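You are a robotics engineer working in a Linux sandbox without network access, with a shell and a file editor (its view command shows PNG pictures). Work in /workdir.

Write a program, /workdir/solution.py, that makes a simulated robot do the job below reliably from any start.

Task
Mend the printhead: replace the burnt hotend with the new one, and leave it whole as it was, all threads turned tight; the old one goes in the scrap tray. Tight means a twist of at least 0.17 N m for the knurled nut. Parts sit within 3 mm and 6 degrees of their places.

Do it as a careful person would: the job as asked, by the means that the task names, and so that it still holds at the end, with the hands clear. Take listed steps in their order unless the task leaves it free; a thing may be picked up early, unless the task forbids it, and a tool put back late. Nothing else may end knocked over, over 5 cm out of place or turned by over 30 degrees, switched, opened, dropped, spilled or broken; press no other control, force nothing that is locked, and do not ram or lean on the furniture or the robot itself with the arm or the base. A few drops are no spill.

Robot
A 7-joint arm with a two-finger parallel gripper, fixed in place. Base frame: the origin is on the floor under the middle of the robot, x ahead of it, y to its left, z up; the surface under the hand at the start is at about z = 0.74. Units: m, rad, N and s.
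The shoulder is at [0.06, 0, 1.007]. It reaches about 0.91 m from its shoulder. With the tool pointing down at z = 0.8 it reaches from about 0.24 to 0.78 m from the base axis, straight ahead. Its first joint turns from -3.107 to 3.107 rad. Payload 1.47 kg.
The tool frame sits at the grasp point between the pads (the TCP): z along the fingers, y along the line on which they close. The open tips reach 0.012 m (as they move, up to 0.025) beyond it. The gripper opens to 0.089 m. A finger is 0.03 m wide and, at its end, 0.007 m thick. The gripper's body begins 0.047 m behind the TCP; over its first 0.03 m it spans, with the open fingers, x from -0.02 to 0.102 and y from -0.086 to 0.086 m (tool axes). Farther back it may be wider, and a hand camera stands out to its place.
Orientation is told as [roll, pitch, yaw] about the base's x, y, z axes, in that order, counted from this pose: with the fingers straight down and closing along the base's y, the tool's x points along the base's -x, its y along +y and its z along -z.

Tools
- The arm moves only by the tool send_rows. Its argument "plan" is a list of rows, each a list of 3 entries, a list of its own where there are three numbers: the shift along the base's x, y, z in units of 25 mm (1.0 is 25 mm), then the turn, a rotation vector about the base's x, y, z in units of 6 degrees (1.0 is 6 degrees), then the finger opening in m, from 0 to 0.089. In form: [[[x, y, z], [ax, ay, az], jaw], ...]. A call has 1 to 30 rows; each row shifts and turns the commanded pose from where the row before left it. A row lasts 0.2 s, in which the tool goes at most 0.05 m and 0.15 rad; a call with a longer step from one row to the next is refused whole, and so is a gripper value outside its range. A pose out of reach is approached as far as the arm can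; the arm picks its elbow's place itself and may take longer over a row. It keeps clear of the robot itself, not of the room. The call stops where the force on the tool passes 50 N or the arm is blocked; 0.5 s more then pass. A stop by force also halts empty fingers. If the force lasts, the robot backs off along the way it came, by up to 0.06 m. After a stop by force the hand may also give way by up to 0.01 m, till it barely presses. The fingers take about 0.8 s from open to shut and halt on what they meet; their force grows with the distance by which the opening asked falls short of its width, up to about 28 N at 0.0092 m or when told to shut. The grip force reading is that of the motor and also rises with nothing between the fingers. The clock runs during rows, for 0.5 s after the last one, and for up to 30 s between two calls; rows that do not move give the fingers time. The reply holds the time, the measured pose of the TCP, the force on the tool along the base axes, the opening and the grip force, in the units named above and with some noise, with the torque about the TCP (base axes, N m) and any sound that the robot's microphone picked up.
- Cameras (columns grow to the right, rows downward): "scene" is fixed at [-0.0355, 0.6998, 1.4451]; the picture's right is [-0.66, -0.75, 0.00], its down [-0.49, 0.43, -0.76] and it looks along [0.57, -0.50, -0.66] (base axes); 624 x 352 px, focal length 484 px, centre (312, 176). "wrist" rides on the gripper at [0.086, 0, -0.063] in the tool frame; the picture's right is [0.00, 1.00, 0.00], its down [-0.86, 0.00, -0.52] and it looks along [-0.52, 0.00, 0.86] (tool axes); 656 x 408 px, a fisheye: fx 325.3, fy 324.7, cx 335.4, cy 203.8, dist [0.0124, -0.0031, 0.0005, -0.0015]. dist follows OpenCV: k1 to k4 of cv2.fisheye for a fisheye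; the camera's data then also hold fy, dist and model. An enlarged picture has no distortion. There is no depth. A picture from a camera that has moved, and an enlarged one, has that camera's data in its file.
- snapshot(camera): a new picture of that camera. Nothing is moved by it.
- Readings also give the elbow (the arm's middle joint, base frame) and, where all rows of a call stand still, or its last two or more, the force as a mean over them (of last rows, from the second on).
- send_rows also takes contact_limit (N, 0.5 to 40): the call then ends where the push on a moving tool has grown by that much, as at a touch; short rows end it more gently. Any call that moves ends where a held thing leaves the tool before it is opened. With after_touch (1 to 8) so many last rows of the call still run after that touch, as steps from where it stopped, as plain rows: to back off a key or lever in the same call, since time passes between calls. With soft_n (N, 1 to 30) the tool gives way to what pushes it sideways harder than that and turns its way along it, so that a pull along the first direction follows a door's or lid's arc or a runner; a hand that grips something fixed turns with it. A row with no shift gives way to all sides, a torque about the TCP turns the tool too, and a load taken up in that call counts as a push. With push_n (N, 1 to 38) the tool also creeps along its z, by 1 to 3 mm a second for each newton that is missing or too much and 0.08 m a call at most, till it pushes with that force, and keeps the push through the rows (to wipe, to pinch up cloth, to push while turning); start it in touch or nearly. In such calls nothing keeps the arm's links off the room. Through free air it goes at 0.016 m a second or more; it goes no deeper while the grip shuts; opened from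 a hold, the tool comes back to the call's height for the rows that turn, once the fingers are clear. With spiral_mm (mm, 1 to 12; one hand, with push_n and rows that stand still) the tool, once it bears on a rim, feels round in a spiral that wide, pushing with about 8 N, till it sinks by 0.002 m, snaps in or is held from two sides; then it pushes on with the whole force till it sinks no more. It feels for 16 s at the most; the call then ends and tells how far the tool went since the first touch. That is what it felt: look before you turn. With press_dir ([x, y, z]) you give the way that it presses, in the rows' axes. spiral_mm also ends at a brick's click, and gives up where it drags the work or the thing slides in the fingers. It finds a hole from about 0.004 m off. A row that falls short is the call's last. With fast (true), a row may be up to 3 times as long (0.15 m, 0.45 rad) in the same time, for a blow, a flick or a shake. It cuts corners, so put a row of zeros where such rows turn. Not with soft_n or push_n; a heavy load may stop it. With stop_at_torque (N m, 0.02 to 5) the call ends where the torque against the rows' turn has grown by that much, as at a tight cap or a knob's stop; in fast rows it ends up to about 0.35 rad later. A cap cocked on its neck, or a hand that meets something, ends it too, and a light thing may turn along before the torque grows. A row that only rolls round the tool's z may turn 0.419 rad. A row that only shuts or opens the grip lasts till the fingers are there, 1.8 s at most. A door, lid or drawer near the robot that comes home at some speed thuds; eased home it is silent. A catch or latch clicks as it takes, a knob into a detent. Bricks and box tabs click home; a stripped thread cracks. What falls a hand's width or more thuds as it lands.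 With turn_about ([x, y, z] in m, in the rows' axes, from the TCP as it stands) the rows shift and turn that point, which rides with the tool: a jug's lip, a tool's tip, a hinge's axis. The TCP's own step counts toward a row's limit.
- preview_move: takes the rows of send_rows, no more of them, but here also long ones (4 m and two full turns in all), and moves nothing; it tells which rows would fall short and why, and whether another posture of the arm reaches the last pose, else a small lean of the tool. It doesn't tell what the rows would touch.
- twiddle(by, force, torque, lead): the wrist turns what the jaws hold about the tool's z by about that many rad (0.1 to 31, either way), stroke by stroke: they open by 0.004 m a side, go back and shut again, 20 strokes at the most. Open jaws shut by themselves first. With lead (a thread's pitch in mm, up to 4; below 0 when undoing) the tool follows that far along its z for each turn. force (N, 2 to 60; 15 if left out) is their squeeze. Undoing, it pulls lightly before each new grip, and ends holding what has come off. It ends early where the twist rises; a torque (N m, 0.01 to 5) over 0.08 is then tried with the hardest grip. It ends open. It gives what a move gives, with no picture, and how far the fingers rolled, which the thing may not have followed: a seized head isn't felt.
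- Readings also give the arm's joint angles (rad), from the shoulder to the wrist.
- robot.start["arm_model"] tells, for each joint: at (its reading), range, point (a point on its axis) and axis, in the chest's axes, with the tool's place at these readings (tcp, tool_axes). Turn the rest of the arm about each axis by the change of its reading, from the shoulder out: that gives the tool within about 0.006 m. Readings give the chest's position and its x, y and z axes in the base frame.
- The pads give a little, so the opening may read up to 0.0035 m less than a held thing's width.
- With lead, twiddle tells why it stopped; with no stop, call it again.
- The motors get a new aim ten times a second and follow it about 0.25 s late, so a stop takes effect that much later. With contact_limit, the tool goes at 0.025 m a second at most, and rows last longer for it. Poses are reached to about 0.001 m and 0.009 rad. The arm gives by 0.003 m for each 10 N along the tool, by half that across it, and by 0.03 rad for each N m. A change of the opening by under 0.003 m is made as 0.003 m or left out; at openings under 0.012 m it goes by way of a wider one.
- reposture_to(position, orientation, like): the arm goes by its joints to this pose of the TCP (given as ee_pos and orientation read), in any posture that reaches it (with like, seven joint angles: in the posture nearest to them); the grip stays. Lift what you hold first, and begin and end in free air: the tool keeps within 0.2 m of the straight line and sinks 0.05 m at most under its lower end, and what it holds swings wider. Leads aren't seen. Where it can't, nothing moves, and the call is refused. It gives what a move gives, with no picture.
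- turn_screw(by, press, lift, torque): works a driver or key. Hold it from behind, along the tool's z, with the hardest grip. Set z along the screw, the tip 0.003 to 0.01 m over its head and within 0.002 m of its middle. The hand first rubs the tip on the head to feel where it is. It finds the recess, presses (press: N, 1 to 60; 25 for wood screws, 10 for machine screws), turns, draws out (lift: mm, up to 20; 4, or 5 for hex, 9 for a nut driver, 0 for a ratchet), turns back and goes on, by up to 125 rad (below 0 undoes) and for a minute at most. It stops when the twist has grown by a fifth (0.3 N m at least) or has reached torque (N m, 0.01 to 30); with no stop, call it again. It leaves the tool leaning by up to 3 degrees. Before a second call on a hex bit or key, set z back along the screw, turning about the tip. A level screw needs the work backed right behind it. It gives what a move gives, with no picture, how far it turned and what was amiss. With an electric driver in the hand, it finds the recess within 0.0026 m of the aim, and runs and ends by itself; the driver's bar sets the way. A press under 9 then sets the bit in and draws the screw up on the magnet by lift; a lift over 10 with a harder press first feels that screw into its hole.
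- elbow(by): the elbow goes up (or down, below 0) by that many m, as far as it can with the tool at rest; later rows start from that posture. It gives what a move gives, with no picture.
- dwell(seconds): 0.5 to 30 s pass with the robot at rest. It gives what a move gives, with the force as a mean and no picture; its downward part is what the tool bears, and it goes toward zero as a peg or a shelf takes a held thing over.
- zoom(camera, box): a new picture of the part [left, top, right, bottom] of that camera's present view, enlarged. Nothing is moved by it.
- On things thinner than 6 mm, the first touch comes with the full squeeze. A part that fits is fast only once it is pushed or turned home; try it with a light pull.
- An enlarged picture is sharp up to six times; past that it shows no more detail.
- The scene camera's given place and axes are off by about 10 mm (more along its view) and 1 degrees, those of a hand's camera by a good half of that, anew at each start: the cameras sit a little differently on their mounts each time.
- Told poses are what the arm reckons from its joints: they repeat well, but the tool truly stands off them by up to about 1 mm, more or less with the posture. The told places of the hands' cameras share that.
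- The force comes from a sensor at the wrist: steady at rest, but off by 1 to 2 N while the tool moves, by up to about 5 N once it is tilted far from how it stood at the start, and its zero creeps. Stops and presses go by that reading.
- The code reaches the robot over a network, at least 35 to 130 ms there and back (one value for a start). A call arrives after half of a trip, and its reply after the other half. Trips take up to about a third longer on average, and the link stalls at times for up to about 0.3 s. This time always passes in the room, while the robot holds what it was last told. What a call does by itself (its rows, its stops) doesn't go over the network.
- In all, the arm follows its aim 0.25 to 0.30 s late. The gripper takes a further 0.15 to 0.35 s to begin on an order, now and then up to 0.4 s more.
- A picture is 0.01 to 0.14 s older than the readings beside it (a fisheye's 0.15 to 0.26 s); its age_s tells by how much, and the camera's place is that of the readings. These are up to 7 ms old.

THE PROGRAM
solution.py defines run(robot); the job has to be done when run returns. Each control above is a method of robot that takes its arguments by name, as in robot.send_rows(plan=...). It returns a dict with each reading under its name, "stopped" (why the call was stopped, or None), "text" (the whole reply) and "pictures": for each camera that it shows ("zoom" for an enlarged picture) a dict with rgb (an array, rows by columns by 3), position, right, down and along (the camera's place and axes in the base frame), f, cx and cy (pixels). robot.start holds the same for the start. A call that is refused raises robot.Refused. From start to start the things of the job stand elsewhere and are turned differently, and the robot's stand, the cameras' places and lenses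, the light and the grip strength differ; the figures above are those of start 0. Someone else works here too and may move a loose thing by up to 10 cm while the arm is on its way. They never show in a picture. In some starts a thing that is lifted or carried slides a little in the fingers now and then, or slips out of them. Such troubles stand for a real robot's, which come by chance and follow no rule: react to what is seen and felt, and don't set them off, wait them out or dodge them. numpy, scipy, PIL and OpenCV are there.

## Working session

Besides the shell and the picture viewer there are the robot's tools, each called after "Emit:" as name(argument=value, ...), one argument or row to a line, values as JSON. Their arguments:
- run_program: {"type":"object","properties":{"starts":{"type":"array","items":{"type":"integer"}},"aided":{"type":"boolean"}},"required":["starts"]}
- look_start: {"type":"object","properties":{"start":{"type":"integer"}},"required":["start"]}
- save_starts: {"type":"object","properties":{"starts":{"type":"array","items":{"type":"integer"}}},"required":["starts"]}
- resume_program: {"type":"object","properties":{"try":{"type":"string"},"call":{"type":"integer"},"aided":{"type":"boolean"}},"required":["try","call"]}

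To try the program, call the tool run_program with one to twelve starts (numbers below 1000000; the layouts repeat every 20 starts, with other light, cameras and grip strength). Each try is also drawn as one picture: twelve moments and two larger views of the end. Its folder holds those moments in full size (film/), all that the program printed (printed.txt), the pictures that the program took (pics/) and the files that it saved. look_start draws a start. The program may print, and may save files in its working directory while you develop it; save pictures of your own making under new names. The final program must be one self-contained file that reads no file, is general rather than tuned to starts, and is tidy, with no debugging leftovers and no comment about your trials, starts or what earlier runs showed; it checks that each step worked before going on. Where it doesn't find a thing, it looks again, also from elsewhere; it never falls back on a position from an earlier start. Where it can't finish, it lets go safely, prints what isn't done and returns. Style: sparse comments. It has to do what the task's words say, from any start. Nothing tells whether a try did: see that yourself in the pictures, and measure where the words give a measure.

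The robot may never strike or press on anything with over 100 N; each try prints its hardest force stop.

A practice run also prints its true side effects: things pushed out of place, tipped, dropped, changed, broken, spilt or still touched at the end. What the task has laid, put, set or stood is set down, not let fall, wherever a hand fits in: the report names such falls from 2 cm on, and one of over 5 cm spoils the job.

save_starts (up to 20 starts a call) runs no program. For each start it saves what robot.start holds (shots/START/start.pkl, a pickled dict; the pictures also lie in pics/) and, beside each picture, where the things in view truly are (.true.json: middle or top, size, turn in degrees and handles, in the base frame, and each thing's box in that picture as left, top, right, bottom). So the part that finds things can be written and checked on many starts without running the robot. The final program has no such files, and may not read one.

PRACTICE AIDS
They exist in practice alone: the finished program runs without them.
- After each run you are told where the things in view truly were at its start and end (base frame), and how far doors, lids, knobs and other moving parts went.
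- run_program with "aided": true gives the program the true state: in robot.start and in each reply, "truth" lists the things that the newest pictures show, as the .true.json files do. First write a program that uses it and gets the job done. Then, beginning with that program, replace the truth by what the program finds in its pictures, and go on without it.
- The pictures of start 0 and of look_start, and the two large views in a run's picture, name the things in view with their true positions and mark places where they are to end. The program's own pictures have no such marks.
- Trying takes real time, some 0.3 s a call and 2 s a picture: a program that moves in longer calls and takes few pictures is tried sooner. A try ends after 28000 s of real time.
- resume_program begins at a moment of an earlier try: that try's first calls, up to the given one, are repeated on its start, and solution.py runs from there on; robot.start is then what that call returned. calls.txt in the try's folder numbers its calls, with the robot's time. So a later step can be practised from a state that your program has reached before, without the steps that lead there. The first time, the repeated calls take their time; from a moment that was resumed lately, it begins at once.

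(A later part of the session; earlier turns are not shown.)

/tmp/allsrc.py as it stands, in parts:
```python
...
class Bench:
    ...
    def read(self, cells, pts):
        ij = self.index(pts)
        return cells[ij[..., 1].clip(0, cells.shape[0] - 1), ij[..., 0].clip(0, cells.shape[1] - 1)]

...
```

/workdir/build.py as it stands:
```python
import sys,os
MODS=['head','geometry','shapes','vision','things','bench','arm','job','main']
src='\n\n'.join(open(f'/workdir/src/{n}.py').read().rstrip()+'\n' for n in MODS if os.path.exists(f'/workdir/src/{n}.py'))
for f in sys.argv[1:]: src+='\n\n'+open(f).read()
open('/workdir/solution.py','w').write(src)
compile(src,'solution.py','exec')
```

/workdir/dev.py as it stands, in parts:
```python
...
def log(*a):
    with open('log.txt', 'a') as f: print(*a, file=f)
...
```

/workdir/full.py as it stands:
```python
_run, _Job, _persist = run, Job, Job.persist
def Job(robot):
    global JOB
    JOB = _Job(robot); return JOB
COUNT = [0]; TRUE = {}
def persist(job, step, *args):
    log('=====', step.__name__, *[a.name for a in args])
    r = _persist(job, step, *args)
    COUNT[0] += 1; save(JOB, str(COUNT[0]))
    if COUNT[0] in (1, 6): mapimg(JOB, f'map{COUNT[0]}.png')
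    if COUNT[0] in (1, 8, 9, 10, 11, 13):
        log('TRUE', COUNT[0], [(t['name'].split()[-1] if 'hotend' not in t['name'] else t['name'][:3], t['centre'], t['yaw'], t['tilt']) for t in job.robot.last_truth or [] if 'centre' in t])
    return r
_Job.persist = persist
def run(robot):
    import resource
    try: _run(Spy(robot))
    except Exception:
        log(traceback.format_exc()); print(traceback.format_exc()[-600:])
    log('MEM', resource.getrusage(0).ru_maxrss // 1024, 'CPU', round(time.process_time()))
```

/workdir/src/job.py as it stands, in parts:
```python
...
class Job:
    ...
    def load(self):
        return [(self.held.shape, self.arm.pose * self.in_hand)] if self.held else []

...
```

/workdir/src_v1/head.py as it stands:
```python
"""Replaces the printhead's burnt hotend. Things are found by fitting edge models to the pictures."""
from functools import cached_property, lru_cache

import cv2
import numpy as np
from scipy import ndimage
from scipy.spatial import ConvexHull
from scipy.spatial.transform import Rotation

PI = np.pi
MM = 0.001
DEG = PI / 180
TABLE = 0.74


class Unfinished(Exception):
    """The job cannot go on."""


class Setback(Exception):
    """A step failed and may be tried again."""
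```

```bash
cd /workdir && cat > rep.py <<'EOF'
import sys,re,glob
for r in sys.argv[1:]:
  for d in sorted(glob.glob(f'/workdir/runs/{r}*')):
    try: L=open(d+'/log.txt').read()
    except FileNotFoundError: continue
    out=[]
    for b in L.split('===== ')[1:]:
        name=b.split('\n')[0]; tag=''.join(w[0] for w in name.replace('_',' ').split()); ev=[]
        for l in b.split('\n'):
            if l.startswith('!!'): ev.append(re.sub(r'^!! \w+ (the |a )?','',l)[:42])
            elif l.startswith('IDENTIFY'): ev.append('I'+re.search(r' (\d\.\d\d) ',l).group(1)+'/'+re.search(r'tilt (\d+)',l).group(1))
            elif l.startswith('REFUSED'): ev.append(l[:40])
        k=b.count("'contact_limit': 4,")
        if tag in('mnh','mf') and k>1: ev.append(f'{k}tries')
        if ev: out.append(f"{tag}: "+', '.join(ev))
    low=sorted((float(s),n) for n,s in re.findall(r'fit#\d+ (.*?) support (\S+)',L) if n not in('head','fixture'))[:2]
    T=re.search(r'TRUE 13 (.*)',L); tilt=T and [t for n,c,y,t in eval(T.group(1)) if n=='new']
    print(d.split('/')[-1][4:],'|'.join(out),low,'roll',tilt)
EOF
python3 build.py dev.py full.py
```

```text
(no output)
```

Emit:
run_program(
  starts=[22,23,26,29,31,32,33,37,39,40],
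  aided=true,
)

```text
start 22: the program ran to its end; ended at 2163 s after 969 calls; force stops 0; side effects: none; picture: runs/036_start22/film.png
truly, at the start (base frame, m): new hotend middle [0.365, 0.189, 0.751], turned -139.0 degrees; purple clamp middle [0.465, 0.22, 0.774], turned -90.0 degrees; black fan middle [0.465, 0.22, 0.793], turned -90.0 degrees; grey fan cover middle [0.465, 0.22, 0.798], turned -90.0 degrees; knurled nut middle [0.465, 0.253, 0.813], turned -90.0 degrees; knurled nut middle [0.465, 0.187, 0.813], turned -90.0 degrees; burnt hotend middle [0.458, 0.22, 0.769], turned -90.0 degrees; scrap tray top [0.412, 0.419, 0.744], turned -115.0 degrees; scrap tray middle [0.412, 0.419, 0.753], turned -115.0 degrees; orange filament spool middle [0.395, 0.75, 0.816], turned -85.0 degrees
truly, at the end (base frame, m): new hotend middle [0.365, 0.189, 0.751], turned -139.0 degrees; purple clamp middle [0.453, -0.016, 0.756], turned -90.0 degrees; black fan middle [0.357, 0.313, 0.747], turned -90.0 degrees; grey fan cover middle [0.397, 0.088, 0.748], turned -90.0 degrees; knurled nut middle [0.517, 0.12, 0.747], turned -130.0 degrees; knurled nut middle [0.494, 0.32, 0.747], turned -122.0 degrees; burnt hotend middle [0.416, 0.419, 0.755], turned -40.0 degrees; scrap tray top [0.412, 0.419, 0.744], turned -115.0 degrees
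Stopped: the new hotend was not found. Not done: fit the new hotend; fit the clamp; fit the fan; fit the fan cover; screw a nut on tight; screw a nut on tight.

start 23: the program ran to its end; ended at 1025 s after 688 calls; force stops 0; side effects: none; picture: runs/036_start23/film.png
truly, at the start (base frame, m): new hotend middle [0.13, 0.449, 0.751], turned -119.0 degrees; purple clamp middle [0.173, 0.555, 0.774], turned -45.0 degrees; black fan middle [0.173, 0.555, 0.793], turned -45.0 degrees; grey fan cover middle [0.173, 0.555, 0.798], turned -45.0 degrees; knurled nut middle [0.15, 0.578, 0.813], turned -45.0 degrees; knurled nut middle [0.196, 0.532, 0.813], turned -45.0 degrees; burnt hotend middle [0.168, 0.55, 0.769], turned -45.0 degrees; scrap tray top [-0.003, 0.741, 0.744], turned -31.0 degrees; scrap tray middle [-0.003, 0.741, 0.753], turned -31.0 degrees
truly, at the end (base frame, m): new hotend middle [0.168, 0.55, 0.769], turned -45.0 degrees; purple clamp middle [0.173, 0.555, 0.774], turned -45.0 degrees; black fan middle [0.173, 0.555, 0.793], turned -45.0 degrees; grey fan cover middle [0.174, 0.555, 0.798], turned -46.0 degrees; knurled nut middle [0.15, 0.578, 0.813], turned -109.0 degrees; knurled nut middle [0.196, 0.532, 0.813], turned -97.0 degrees; burnt hotend middle [-0.008, 0.737, 0.755], turned 44.0 degrees; scrap tray top [-0.003, 0.741, 0.744], turned -31.0 degrees; leaflet middle [0.368, 0.624, 0.873], turned -51.0 degrees; scrap tray middle [-0.003, 0.741, 0.753], turned -31.0 degrees
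The hotend is replaced and both nuts are tight.

start 26: the program ran to its end; ended at 1158 s after 748 calls; force stops 0; side effects: none; picture: runs/036_start26/film.png
truly, at the start (base frame, m): new hotend middle [0.258, -0.226, 0.751], turned 62.0 degrees; purple clamp middle [0.414, -0.244, 0.774], turned -135.0 degrees; black fan middle [0.414, -0.244, 0.793], turned -135.0 degrees; grey fan cover middle [0.414, -0.244, 0.798], turned -135.0 degrees; knurled nut middle [0.437, -0.221, 0.813], turned -135.0 degrees; knurled nut middle [0.39, -0.267, 0.813], turned -135.0 degrees; burnt hotend middle [0.408, -0.239, 0.769], turned -135.0 degrees; scrap tray top [0.548, -0.045, 0.744], turned -135.0 degrees; scrap tray middle [0.548, -0.045, 0.753], turned -135.0 degrees
truly, at the end (base frame, m): new hotend middle [0.408, -0.239, 0.769], turned -134.0 degrees; purple clamp middle [0.414, -0.244, 0.774], turned 45.0 degrees; black fan middle [0.414, -0.244, 0.793], turned -135.0 degrees; grey fan cover middle [0.413, -0.244, 0.798], turned -135.0 degrees; knurled nut middle [0.437, -0.221, 0.813], turned 174.0 degrees; knurled nut middle [0.39, -0.267, 0.813], turned -179.0 degrees; burnt hotend middle [0.55, -0.047, 0.755], turned -60.0 degrees; scrap tray top [0.548, -0.045, 0.744], turned -135.0 degrees; leaflet middle [0.489, -0.45, 0.873], turned -142.0 degrees; scrap tray middle [0.548, -0.045, 0.753], turned -135.0 degrees
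The hotend is replaced and both nuts are tight.

start 29: the program ran to its end; ended at 2197 s after 985 calls; force stops 0; side effects: none; picture: runs/036_start29/film.png
truly, at the start (base frame, m): new hotend middle [0.396, -0.003, 0.751], turned -103.0 degrees; purple clamp middle [0.465, 0.12, 0.774], turned -90.0 degrees; black fan middle [0.465, 0.12, 0.793], turned -90.0 degrees; grey fan cover middle [0.465, 0.12, 0.798], turned -90.0 degrees; knurled nut middle [0.465, 0.153, 0.813], turned -90.0 degrees; knurled nut middle [0.465, 0.087, 0.813], turned -90.0 degrees; burnt hotend middle [0.458, 0.12, 0.769], turned -90.0 degrees; scrap tray top [0.45, 0.291, 0.744], turned -109.0 degrees; scrap tray middle [0.45, 0.291, 0.753], turned -109.0 degrees
truly, at the end (base frame, m): new hotend middle [0.396, -0.003, 0.751], turned -103.0 degrees; purple clamp middle [0.341, -0.036, 0.756], turned -90.0 degrees; black fan middle [0.349, 0.066, 0.747], turned 45.0 degrees; grey fan cover middle [0.431, -0.1, 0.748], turned -90.0 degrees; knurled nut middle [0.349, 0.203, 0.747], turned -121.0 degrees; knurled nut middle [0.518, 0.02, 0.747], turned -113.0 degrees; burnt hotend middle [0.447, 0.294, 0.755], turned -34.0 degrees; scrap tray top [0.45, 0.291, 0.744], turned -109.0 degrees
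Stopped: the new hotend was not found. Not done: fit the new hotend; fit the clamp; fit the fan; fit the fan cover; screw a nut on tight; screw a nut on tight.

start 31: the program ran to its end; ended at 1168 s after 773 calls; force stops 0; side effects: none; picture: runs/036_start31/film.png
truly, at the start (base frame, m): new hotend middle [0.195, 0.355, 0.751], turned 51.0 degrees; purple clamp middle [0.208, 0.52, 0.774], turned -45.0 degrees; black fan middle [0.208, 0.52, 0.793], turned -45.0 degrees; grey fan cover middle [0.208, 0.52, 0.798], turned -45.0 degrees; knurled nut middle [0.185, 0.543, 0.813], turned -45.0 degrees; knurled nut middle [0.232, 0.496, 0.813], turned -45.0 degrees; burnt hotend middle [0.203, 0.514, 0.769], turned -45.0 degrees; scrap tray top [0.135, 0.762, 0.744], turned -26.0 degrees; leaflet middle [0.381, 0.574, 0.873], turned -39.0 degrees
truly, at the end (base frame, m): new hotend middle [0.203, 0.514, 0.769], turned -45.0 degrees; purple clamp middle [0.209, 0.521, 0.774], turned -45.0 degrees; black fan middle [0.208, 0.521, 0.793], turned -45.0 degrees; grey fan cover middle [0.208, 0.52, 0.798], turned 135.0 degrees; knurled nut middle [0.185, 0.543, 0.813], turned -32.0 degrees; knurled nut middle [0.232, 0.496, 0.813], turned -122.0 degrees; burnt hotend middle [0.141, 0.766, 0.755], turned -26.0 degrees; scrap tray top [0.136, 0.762, 0.744], turned -25.0 degrees; leaflet middle [0.381, 0.574, 0.873], turned -39.0 degrees; scrap tray middle [0.136, 0.762, 0.753], turned -25.0 degrees
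The hotend is replaced and both nuts are tight.

start 32: the program ran to its end; ended at 1901 s after 890 calls; force stops 0; side effects: none; picture: runs/036_start32/film.png
truly, at the start (base frame, m): new hotend middle [0.42, -0.341, 0.751], turned -25.0 degrees; purple clamp middle [0.414, -0.244, 0.774], turned -135.0 degrees; black fan middle [0.414, -0.244, 0.793], turned -135.0 degrees; grey fan cover middle [0.414, -0.244, 0.798], turned -135.0 degrees; knurled nut middle [0.437, -0.221, 0.813], turned -135.0 degrees; knurled nut middle [0.39, -0.267, 0.813], turned -135.0 degrees; burnt hotend middle [0.408, -0.239, 0.769], turned -135.0 degrees; scrap tray top [0.498, -0.034, 0.744], turned -158.0 degrees; leaflet middle [0.536, -0.438, 0.873], turned -135.0 degrees; scrap tray middle [0.498, -0.034, 0.753], turned -158.0 degrees
truly, at the end (base frame, m): new hotend middle [0.42, -0.341, 0.751], turned -25.0 degrees; purple clamp middle [0.572, -0.148, 0.756], turned -135.0 degrees; black fan middle [0.362, -0.138, 0.747], turned 40.0 degrees; grey fan cover middle [0.262, -0.346, 0.748], turned -135.0 degrees; knurled nut middle [0.305, -0.278, 0.747], turned -164.0 degrees; knurled nut middle [0.488, -0.176, 0.747], turned -158.0 degrees; burnt hotend middle [0.374, -0.169, 0.751], turned -56.0 degrees; scrap tray top [0.506, -0.079, 0.744], turned -158.0 degrees; scrap tray middle [0.506, -0.079, 0.753], turned -158.0 degrees
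Stopped: the burnt hotend was not found. Not done: put the burnt hotend in the scrap tray; fit the new hotend; fit the clamp; fit the fan; fit the fan cover; screw a nut on tight; screw a nut on tight.

start 33: the program ran to its end; ended at 974 s after 672 calls; force stops 0; side effects: none; picture: runs/036_start33/film.png
truly, at the start (base frame, m): new hotend middle [0.573, 0.2, 0.751], turned 42.0 degrees; purple clamp middle [0.565, 0.07, 0.774], turned -90.0 degrees; black fan middle [0.565, 0.07, 0.793], turned -90.0 degrees; grey fan cover middle [0.565, 0.07, 0.798], turned -90.0 degrees; knurled nut middle [0.565, 0.103, 0.813], turned -90.0 degrees; knurled nut middle [0.565, 0.037, 0.813], turned -90.0 degrees; burnt hotend middle [0.558, 0.07, 0.769], turned -90.0 degrees; scrap tray top [0.58, 0.319, 0.744], turned -74.0 degrees
truly, at the end (base frame, m): new hotend middle [0.557, 0.069, 0.769], turned -90.0 degrees; purple clamp middle [0.565, 0.07, 0.774], turned -90.0 degrees; black fan middle [0.565, 0.07, 0.793], turned -90.0 degrees; grey fan cover middle [0.565, 0.07, 0.798], turned -90.0 degrees; knurled nut middle [0.565, 0.103, 0.813], turned -130.0 degrees; knurled nut middle [0.565, 0.037, 0.813], turned -122.0 degrees; burnt hotend middle [0.582, 0.314, 0.755], turned -75.0 degrees; scrap tray top [0.58, 0.319, 0.744], turned -74.0 degrees; leaflet middle [0.789, 0.119, 0.873], turned -93.0 degrees; scrap tray middle [0.58, 0.319, 0.753], turned -74.0 degrees
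The hotend is replaced and both nuts are tight.

start 37: the program ran to its end; ended at 2169 s after 979 calls; force stops 0; side effects: none; picture: runs/036_start37/film.png
truly, at the start (base frame, m): new hotend middle [0.397, 0.086, 0.751], turned -123.0 degrees; purple clamp middle [0.515, 0.12, 0.774], turned -90.0 degrees; grey fan cover middle [0.515, 0.12, 0.798], turned -90.0 degrees; knurled nut middle [0.515, 0.153, 0.813], turned -90.0 degrees; knurled nut middle [0.515, 0.087, 0.813], turned -90.0 degrees; burnt hotend middle [0.508, 0.12, 0.769], turned -90.0 degrees; scrap tray top [0.582, 0.378, 0.744], turned -103.0 degrees; scrap tray middle [0.582, 0.378, 0.753], turned -103.0 degrees; orange filament spool middle [0.445, 0.65, 0.816], turned -85.0 degrees
truly, at the end (base frame, m): new hotend middle [0.397, 0.086, 0.751], turned -123.0 degrees; purple clamp middle [0.48, -0.059, 0.756], turned -90.0 degrees; black fan middle [0.535, 0.276, 0.747], turned -90.0 degrees; grey fan cover middle [0.406, 0.26, 0.748], turned -90.0 degrees; knurled nut middle [0.463, 0.02, 0.747], turned -120.0 degrees; knurled nut middle [0.519, 0.22, 0.747], turned -110.0 degrees; burnt hotend middle [0.579, 0.382, 0.755], turned -27.0 degrees; scrap tray top [0.582, 0.378, 0.744], turned -103.0 degrees
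Stopped: the new hotend was not found. Not done: fit the new hotend; fit the clamp; fit the fan; fit the fan cover; screw a nut on tight; screw a nut on tight.

start 39: the program ran to its end; ended at 1165 s after 767 calls; force stops 0; side effects: none; picture: runs/036_start39/film.png
truly, at the start (base frame, m): new hotend middle [0.723, -0.216, 0.751], turned 95.0 degrees; purple clamp middle [0.665, 0.02, 0.774], turned -90.0 degrees; black fan middle [0.665, 0.02, 0.793], turned -90.0 degrees; grey fan cover middle [0.665, 0.02, 0.798], turned -90.0 degrees; knurled nut middle [0.665, 0.053, 0.813], turned -90.0 degrees; knurled nut middle [0.665, -0.013, 0.813], turned -90.0 degrees; burnt hotend middle [0.658, 0.02, 0.769], turned -90.0 degrees; scrap tray top [0.702, 0.256, 0.744], turned -74.0 degrees; orange filament spool middle [0.595, 0.55, 0.816], turned -85.0 degrees
truly, at the end (base frame, m): new hotend middle [0.658, 0.02, 0.769], turned 90.0 degrees; purple clamp middle [0.665, 0.02, 0.774], turned -90.0 degrees; black fan middle [0.665, 0.02, 0.793], turned -90.0 degrees; grey fan cover middle [0.665, 0.02, 0.798], turned -90.0 degrees; knurled nut middle [0.665, 0.053, 0.813], turned 178.0 degrees; knurled nut middle [0.665, -0.013, 0.813], turned -116.0 degrees; burnt hotend middle [0.707, 0.257, 0.755], turned 1.0 degrees; scrap tray top [0.702, 0.256, 0.744], turned -74.0 degrees; leaflet middle [0.882, 0.016, 0.873], turned -89.0 degrees; scrap tray middle [0.702, 0.256, 0.753], turned -74.0 degrees
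The hotend is replaced and both nuts are tight.

start 40: the program ran to its end; ended at 1024 s after 692 calls; force stops 0; side effects: none; picture: runs/036_start40/film.png
truly, at the start (base frame, m): new hotend middle [0.482, 0.379, 0.751], turned 98.0 degrees; purple clamp middle [0.465, 0.27, 0.774], turned -90.0 degrees; black fan middle [0.465, 0.27, 0.793], turned -90.0 degrees; grey fan cover middle [0.465, 0.27, 0.798], turned -90.0 degrees; knurled nut middle [0.465, 0.303, 0.813], turned -90.0 degrees; knurled nut middle [0.465, 0.237, 0.813], turned -90.0 degrees; burnt hotend middle [0.458, 0.27, 0.769], turned -90.0 degrees; scrap tray top [0.453, 0.48, 0.744], turned -84.0 degrees; scrap tray middle [0.453, 0.48, 0.753], turned -84.0 degrees; leaflet middle [0.691, 0.235, 0.873], turned -88.0 degrees
truly, at the end (base frame, m): new hotend middle [0.458, 0.27, 0.769], turned -90.0 degrees; purple clamp middle [0.466, 0.27, 0.774], turned -90.0 degrees; black fan middle [0.465, 0.27, 0.793], turned -90.0 degrees; grey fan cover middle [0.465, 0.27, 0.798], turned -90.0 degrees; knurled nut middle [0.465, 0.303, 0.813], turned -150.0 degrees; knurled nut middle [0.465, 0.237, 0.813], turned -146.0 degrees; burnt hotend middle [0.456, 0.48, 0.755], turned -9.0 degrees; scrap tray top [0.453, 0.48, 0.744], turned -84.0 degrees; leaflet middle [0.691, 0.235, 0.873], turned -88.0 degrees; scrap tray middle [0.453, 0.48, 0.753], turned -84.0 degrees
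The hotend is replaced and both nuts are tight.
```

```bash
cd /workdir; python3 rep.py 036 | cut -c1-260; for s in 22 29 37; do awk '/===== mount new/{f=1} f' runs/036_start$s/log.txt | grep -E "fit#|IDENT" | head -n 3 | cut -c1-170; done; python3 - <<'EOF'
import pickle,numpy as np
for s in (22,29,37):
    st=pickle.load(open(f'/workdir/runs/036_start{s}/state_1.pkl','rb')); p=st['poses'][7]; print(s,p and (p[0].round(3),round(np.degrees(np.arctan2(p[1][1,0],p[1][0,0])))),st['cast'].round(2))
EOF
```

```text
start22 mnh: I0.00/0, I0.00/0, I0.00/0, I0.00/0, I0.00/0, I0.00/0, I0.00/0, I0.00/0, I0.00/0, I0.00/0, I0.00/0, I0.00/0, new hotend was not found, I0.00/0, I0.00/0, I0.00/0, I0.00/0, I0.00/0, I0.00/0, I0.00/0, I0.00/0, I0.00/0, I0.00/0, I0.00/0, I0.00/0, new h
start23  [(0.71, 'clamp'), (0.73, 'clamp')] roll [2]
start26 mc: I0.93/0, clamp slipped out of the fingers, I0.94/0 [(0.48, 'clamp'), (0.61, 'scrap tray')] roll [7]
start29 mnh: I0.00/0, I0.00/0, I0.00/0, I0.00/0, I0.00/0, I0.00/0, I0.00/0, I0.00/0, I0.00/0, I0.00/0, I0.00/0, I0.00/0, new hotend was not found, I0.00/0, I0.00/0, I0.00/0, I0.00/0, I0.00/0, I0.00/0, I0.00/0, I0.00/0, I0.00/0, I0.00/0, I0.00/0, I0.00/0, new h
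start31 tofc: fan cover slipped out of the fingers, I0.93/0 [(0.5, 'new hotend'), (0.68, 'scrap tray')] roll [3]
start32 tof: fan slipped out of the fingers, I0.92/0|dbh: burnt hotend slipped out of the fingers, I0.00/0, I0.87/4, I0.82/0, I0.00/0, I0.00/0, I0.00/0, I0.00/0, I0.00/0, I0.00/0, I0.00/0, I0.00/0, I0.00/0, I0.00/0, I0.00/0, I0.00/0, burnt hotend was not found
start33  [(0.63, 'scrap tray'), (0.71, 'scrap tray')] roll [2]
start37 mnh: I0.00/0, I0.00/0, I0.00/0, I0.00/0, I0.00/0, I0.00/0, I0.00/0, I0.00/0, I0.00/0, I0.00/0, I0.00/0, I0.00/0, new hotend was not found, I0.00/0, I0.00/0, I0.00/0, I0.00/0, I0.00/0, I0.00/0, I0.00/0, I0.00/0, I0.00/0, I0.00/0, I0.00/0, I0.00/0, new h
start39 ton: nut slipped out of the fingers, I0.47/71, I0.90/2|mnh: I0.00/0, I0.92/11 [(0.33, 'new hotend'), (0.6, 'clamp')] roll [92]
start40  [(0.64, 'scrap tray'), (0.7, 'clamp')] roll [2]
    fit#330 new hotend support 0.18 [245.5, -231.0, 751.0] yaw -44.5 tilt 0.0 fx [450.8, -221.0, 11.0] yaw 45.4 tilt 0.0
IDENTIFY new hotend 0.00 fx [458.0, -206.0, 8.0] yaw 89.8 tilt 0.0 truth ([31.1, -100.3, 11.0], 0) err 427.1 9s
IDENTIFY new hotend 0.00 fx [458.0, -170.0, 8.0] yaw 89.8 tilt 0.0 truth ([31.1, -100.3, 11.0], 0) err 427.0 12s
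    fit#327 new hotend support 0.24 [246.0, -350.7, 751.0] yaw 68.4 tilt 0.0 fx [469.9, -222.8, 11.0] yaw 158.1 tilt 0.0
IDENTIFY new hotend 0.00 fx [458.0, -220.0, 8.0] yaw 89.7 tilt 0.0 truth ([123.1, -70.7, 11.0], 0) err 335.7 11s
IDENTIFY new hotend 0.00 fx [458.0, -256.0, 8.0] yaw 89.7 tilt 0.0 truth ([123.1, -70.7, 11.0], 0) err 335.9 13s
    fit#339 new hotend support 0.23 [315.2, -347.8, 751.0] yaw 2.6 tilt 0.0 fx [467.6, -200.8, 11.0] yaw 92.5 tilt 0.0
IDENTIFY new hotend 0.00 fx [458.0, -200.0, 8.0] yaw 89.9 tilt 0.0 truth ([34.0, -118.3, 11.0], 0) err 424.1 10s
IDENTIFY new hotend 0.00 fx [448.0, -166.0, 8.0] yaw 89.9 tilt 0.0 truth ([34.0, -118.3, 11.0], 0) err 414.0 13s
22 (array([ 0.253, -0.232,  0.751]), -35) [ 0.05 -0.08]
29 (array([ 0.237, -0.344,  0.751]), 65) [ 0.07 -0.06]
37 (array([ 0.317, -0.338,  0.751]), 0) [ 0.08 -0.04]
```

```bash
cd /workdir && wc -l src/*.py && ls
```

```text
  127 src/arm.py
  103 src/bench.py
  188 src/geometry.py
   28 src/head.py
  616 src/job.py
   16 src/main.py
  127 src/shapes.py
  117 src/things.py
  335 src/vision.py
 1657 total
build.py
cal0.pkl
dev.py
dev0.py
dev1.py
drop.py
dv.py
e1.py
e10.py
e2.py
e3.py
e4.py
e5.py
e6.py
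e7.py
e8.py
e9.py
ed.py
fitview.py
full.py
mont.py
pics
rep.py
runs
seed.txt
shots
solution.py
src
src_v1
start0
summ.py
t1.py
t10.py
t11.py
t12.py
t13.py
t14.py
t15.py
t16.py
t17.py
t18.py
t19.py
t2.py
t20.py
t21.py
t22.py
t23.py
t24.py
t25.py
t26.py
t3.py
t4.py
t5.py
t6.py
t7.py
t8.py
t9.py
vt.py
```

```bash
cd /workdir && cat src/head.py src/bench.py
```

```text
"""Replaces the printhead's burnt hotend. Things are found by fitting edge models to the pictures."""
from contextlib import suppress
from functools import cached_property, lru_cache
from itertools import product

import cv2
import numpy as np
from scipy import ndimage
from scipy.spatial import ConvexHull
from scipy.spatial.transform import Rotation

PI = np.pi
MM = 0.001
DEG = PI / 180
TABLE = 0.74
X, Y, Z = np.eye(3)


class Unfinished(Exception):
    """The job cannot go on."""


class Setback(Exception):
    """A step failed and may be tried again."""


class Blocked(Setback):
    """The arm did not get where it was sent."""
# The bench

CELL = 2 * MM
LEAFLET_SLOPE, LEAFLET_TOP, CLUTTER_TOP = 2.8, 0.275, 0.012


def patch(x0, x1, y0, y1, z, step):
    xs, ys = (np.linspace(a, b, int((b - a) / step) + 2) for a, b in ((x0, x1), (y0, y1)))
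    return np.array([(x, y, z) for x in xs for y in ys])


@lru_cache(maxsize=None)
def finger_points(opening):
    """The undersides of the fingers, in the tool's axes."""
    boxes = [(pts.min(0), pts.max(0)) for pts in finger_shape(opening).hulls]
    return np.concatenate([patch(a[0], b[0], a[1], b[1], b[2], 3.5 * MM) for a, b in boxes])


@lru_cache(maxsize=None)
def body_points(opening):
    """The undersides of the gripper's body and its camera, in the tool's axes."""
    half = opening / 2 + 0.042
    return np.r_[patch(-0.02, 0.02, -half, half, -0.047, 5 * MM), patch(0.02, 0.102, -0.025, 0.025, -0.047, 5 * MM),
                 patch(-0.04, 0.07, -0.05, 0.05, -0.077, 10 * MM), patch(-0.06, -0.04, -0.02, 0.02, -0.095, 10 * MM),
                 level(circle(0.06), -0.16)]


def hand_points(tool, opening):
    """The gripper's body and the wrist, whose housing bulges toward the robot, in base axes."""
    back = -at(yaw=azimuth(tool.p))(X)
    wrist = [tool(level(circle(r), z)) + (r - 0.05) * back for r, z in ((0.07, -0.2), (0.085, -0.247))]
    return np.concatenate([tool(body_points(opening)), *wrist])


def box_points(shape):
    """Points on the faces of the box round a shape."""
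    low, high = shape.corners.min(0), shape.corners.max(0)
    pts = np.array(list(product(*(np.linspace(a, b, int((b - a) / (5 * MM)) + 2) for a, b in zip(low, high)))))
    return pts[((pts == low) | (pts == high)).any(1)]


def grow(cells, by):
    return cv2.dilate(cells, cv2.getStructuringElement(cv2.MORPH_ELLIPSE, (2 * round(by / CELL) + 1,) * 2))


class Bench:
    """Where the mat is bare and how high everything else stands, on cells in the fixture's axes."""

    def __init__(self, frame, views, bodies):
        self.frame = frame * at(-0.46, -0.3)
        v, u = np.mgrid[0:0.64:CELL, 0:0.92:CELL]
        self.cells = self.frame(np.stack([u, v, 0 * u], -1))
        mat = sum(view.sample(view.colours["mat"], view.project(self.cells)) > 0.5 for view in views) > 0
        known = grow(self.relief(bodies), 6 * MM) > 0
        labels, _ = ndimage.label(ndimage.binary_opening(mat, iterations=2) | known)
        region = np.isin(labels, labels[known])
        self.bare = mat & region
        self.clutter = ndimage.binary_fill_holes(region) & ~region
        # Whatever lies behind the mat is taken for the leaflet, which leans back.
        seen = ndimage.binary_erosion(region.any(0), iterations=20)
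        foot = np.interp(u[0], u[0, seen], (v * region).max(0)[seen])
        self.leaflet = ((v - ndimage.grey_closing(foot, 45)) * LEAFLET_SLOPE).clip(0, LEAFLET_TOP)

    def index(self, pts):
        return np.round(self.frame.inv(pts)[..., :2] / CELL).astype(np.int32)

    def read(self, cells, pts):
        ij = self.index(pts)
        return cells[ij[..., 1].clip(0, cells.shape[0] - 1), ij[..., 0].clip(0, cells.shape[1] - 1)]

    def relief(self, bodies, shorter=1.0):
        """The heights of the bodies' solids, or of those that are shorter than that."""
        tops = np.zeros(self.cells.shape[:2], np.float32)
        hulls = [pose(pts) for shape, pose in bodies for pts in shape.hulls if np.ptp(pts[:, 2]) < shorter]
        for pts in sorted(hulls, key=lambda pts: pts[:, 2].max()):
            cv2.fillConvexPoly(tops, cv2.convexHull(self.index(pts)), float(pts[:, 2].max() - TABLE))
        return tops

    def heights(self, bodies, give=0.0):
        """The leaflet is taken to stand back by give."""
        clutter = ndimage.binary_opening(self.clutter, np.ones((6, 6)))
        tops = np.maximum(self.relief(bodies), np.maximum(self.leaflet - give * LEAFLET_SLOPE, clutter * CLUTTER_TOP))
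        return tops.astype(np.float32) + TABLE

    def headroom(self, heights, pts):
        return (pts[:, 2] - self.read(heights, pts)).min()

    def room(self, bodies):
        """Each cell's distance from anything that is not bare mat."""
        return ndimage.distance_transform_edt(self.bare & (self.relief(bodies) == 0)) * CELL

    def seen(self, view, bodies):
        """The cells on which the picture shows mat, and those on which it shows neither mat nor a known body."""
        px = view.project(self.cells)
        shown = view.inside(px, 6) & ~view.sample(view.silhouette(bodies), px)
        mat = view.sample(view.colours["mat"], px) > 0.5
        return shown & mat, ndimage.binary_opening(shown & ~mat, iterations=2)

    def update(self, view, bodies):
        mat, other = self.seen(view, bodies)
        taken, freed = other & self.bare, mat & (self.clutter | ndimage.binary_fill_holes(self.bare))
        self.bare = self.bare & ~taken | freed
        self.clutter = (self.clutter | taken) & ~freed & (grow(self.relief(bodies), 4 * MM) == 0)
```

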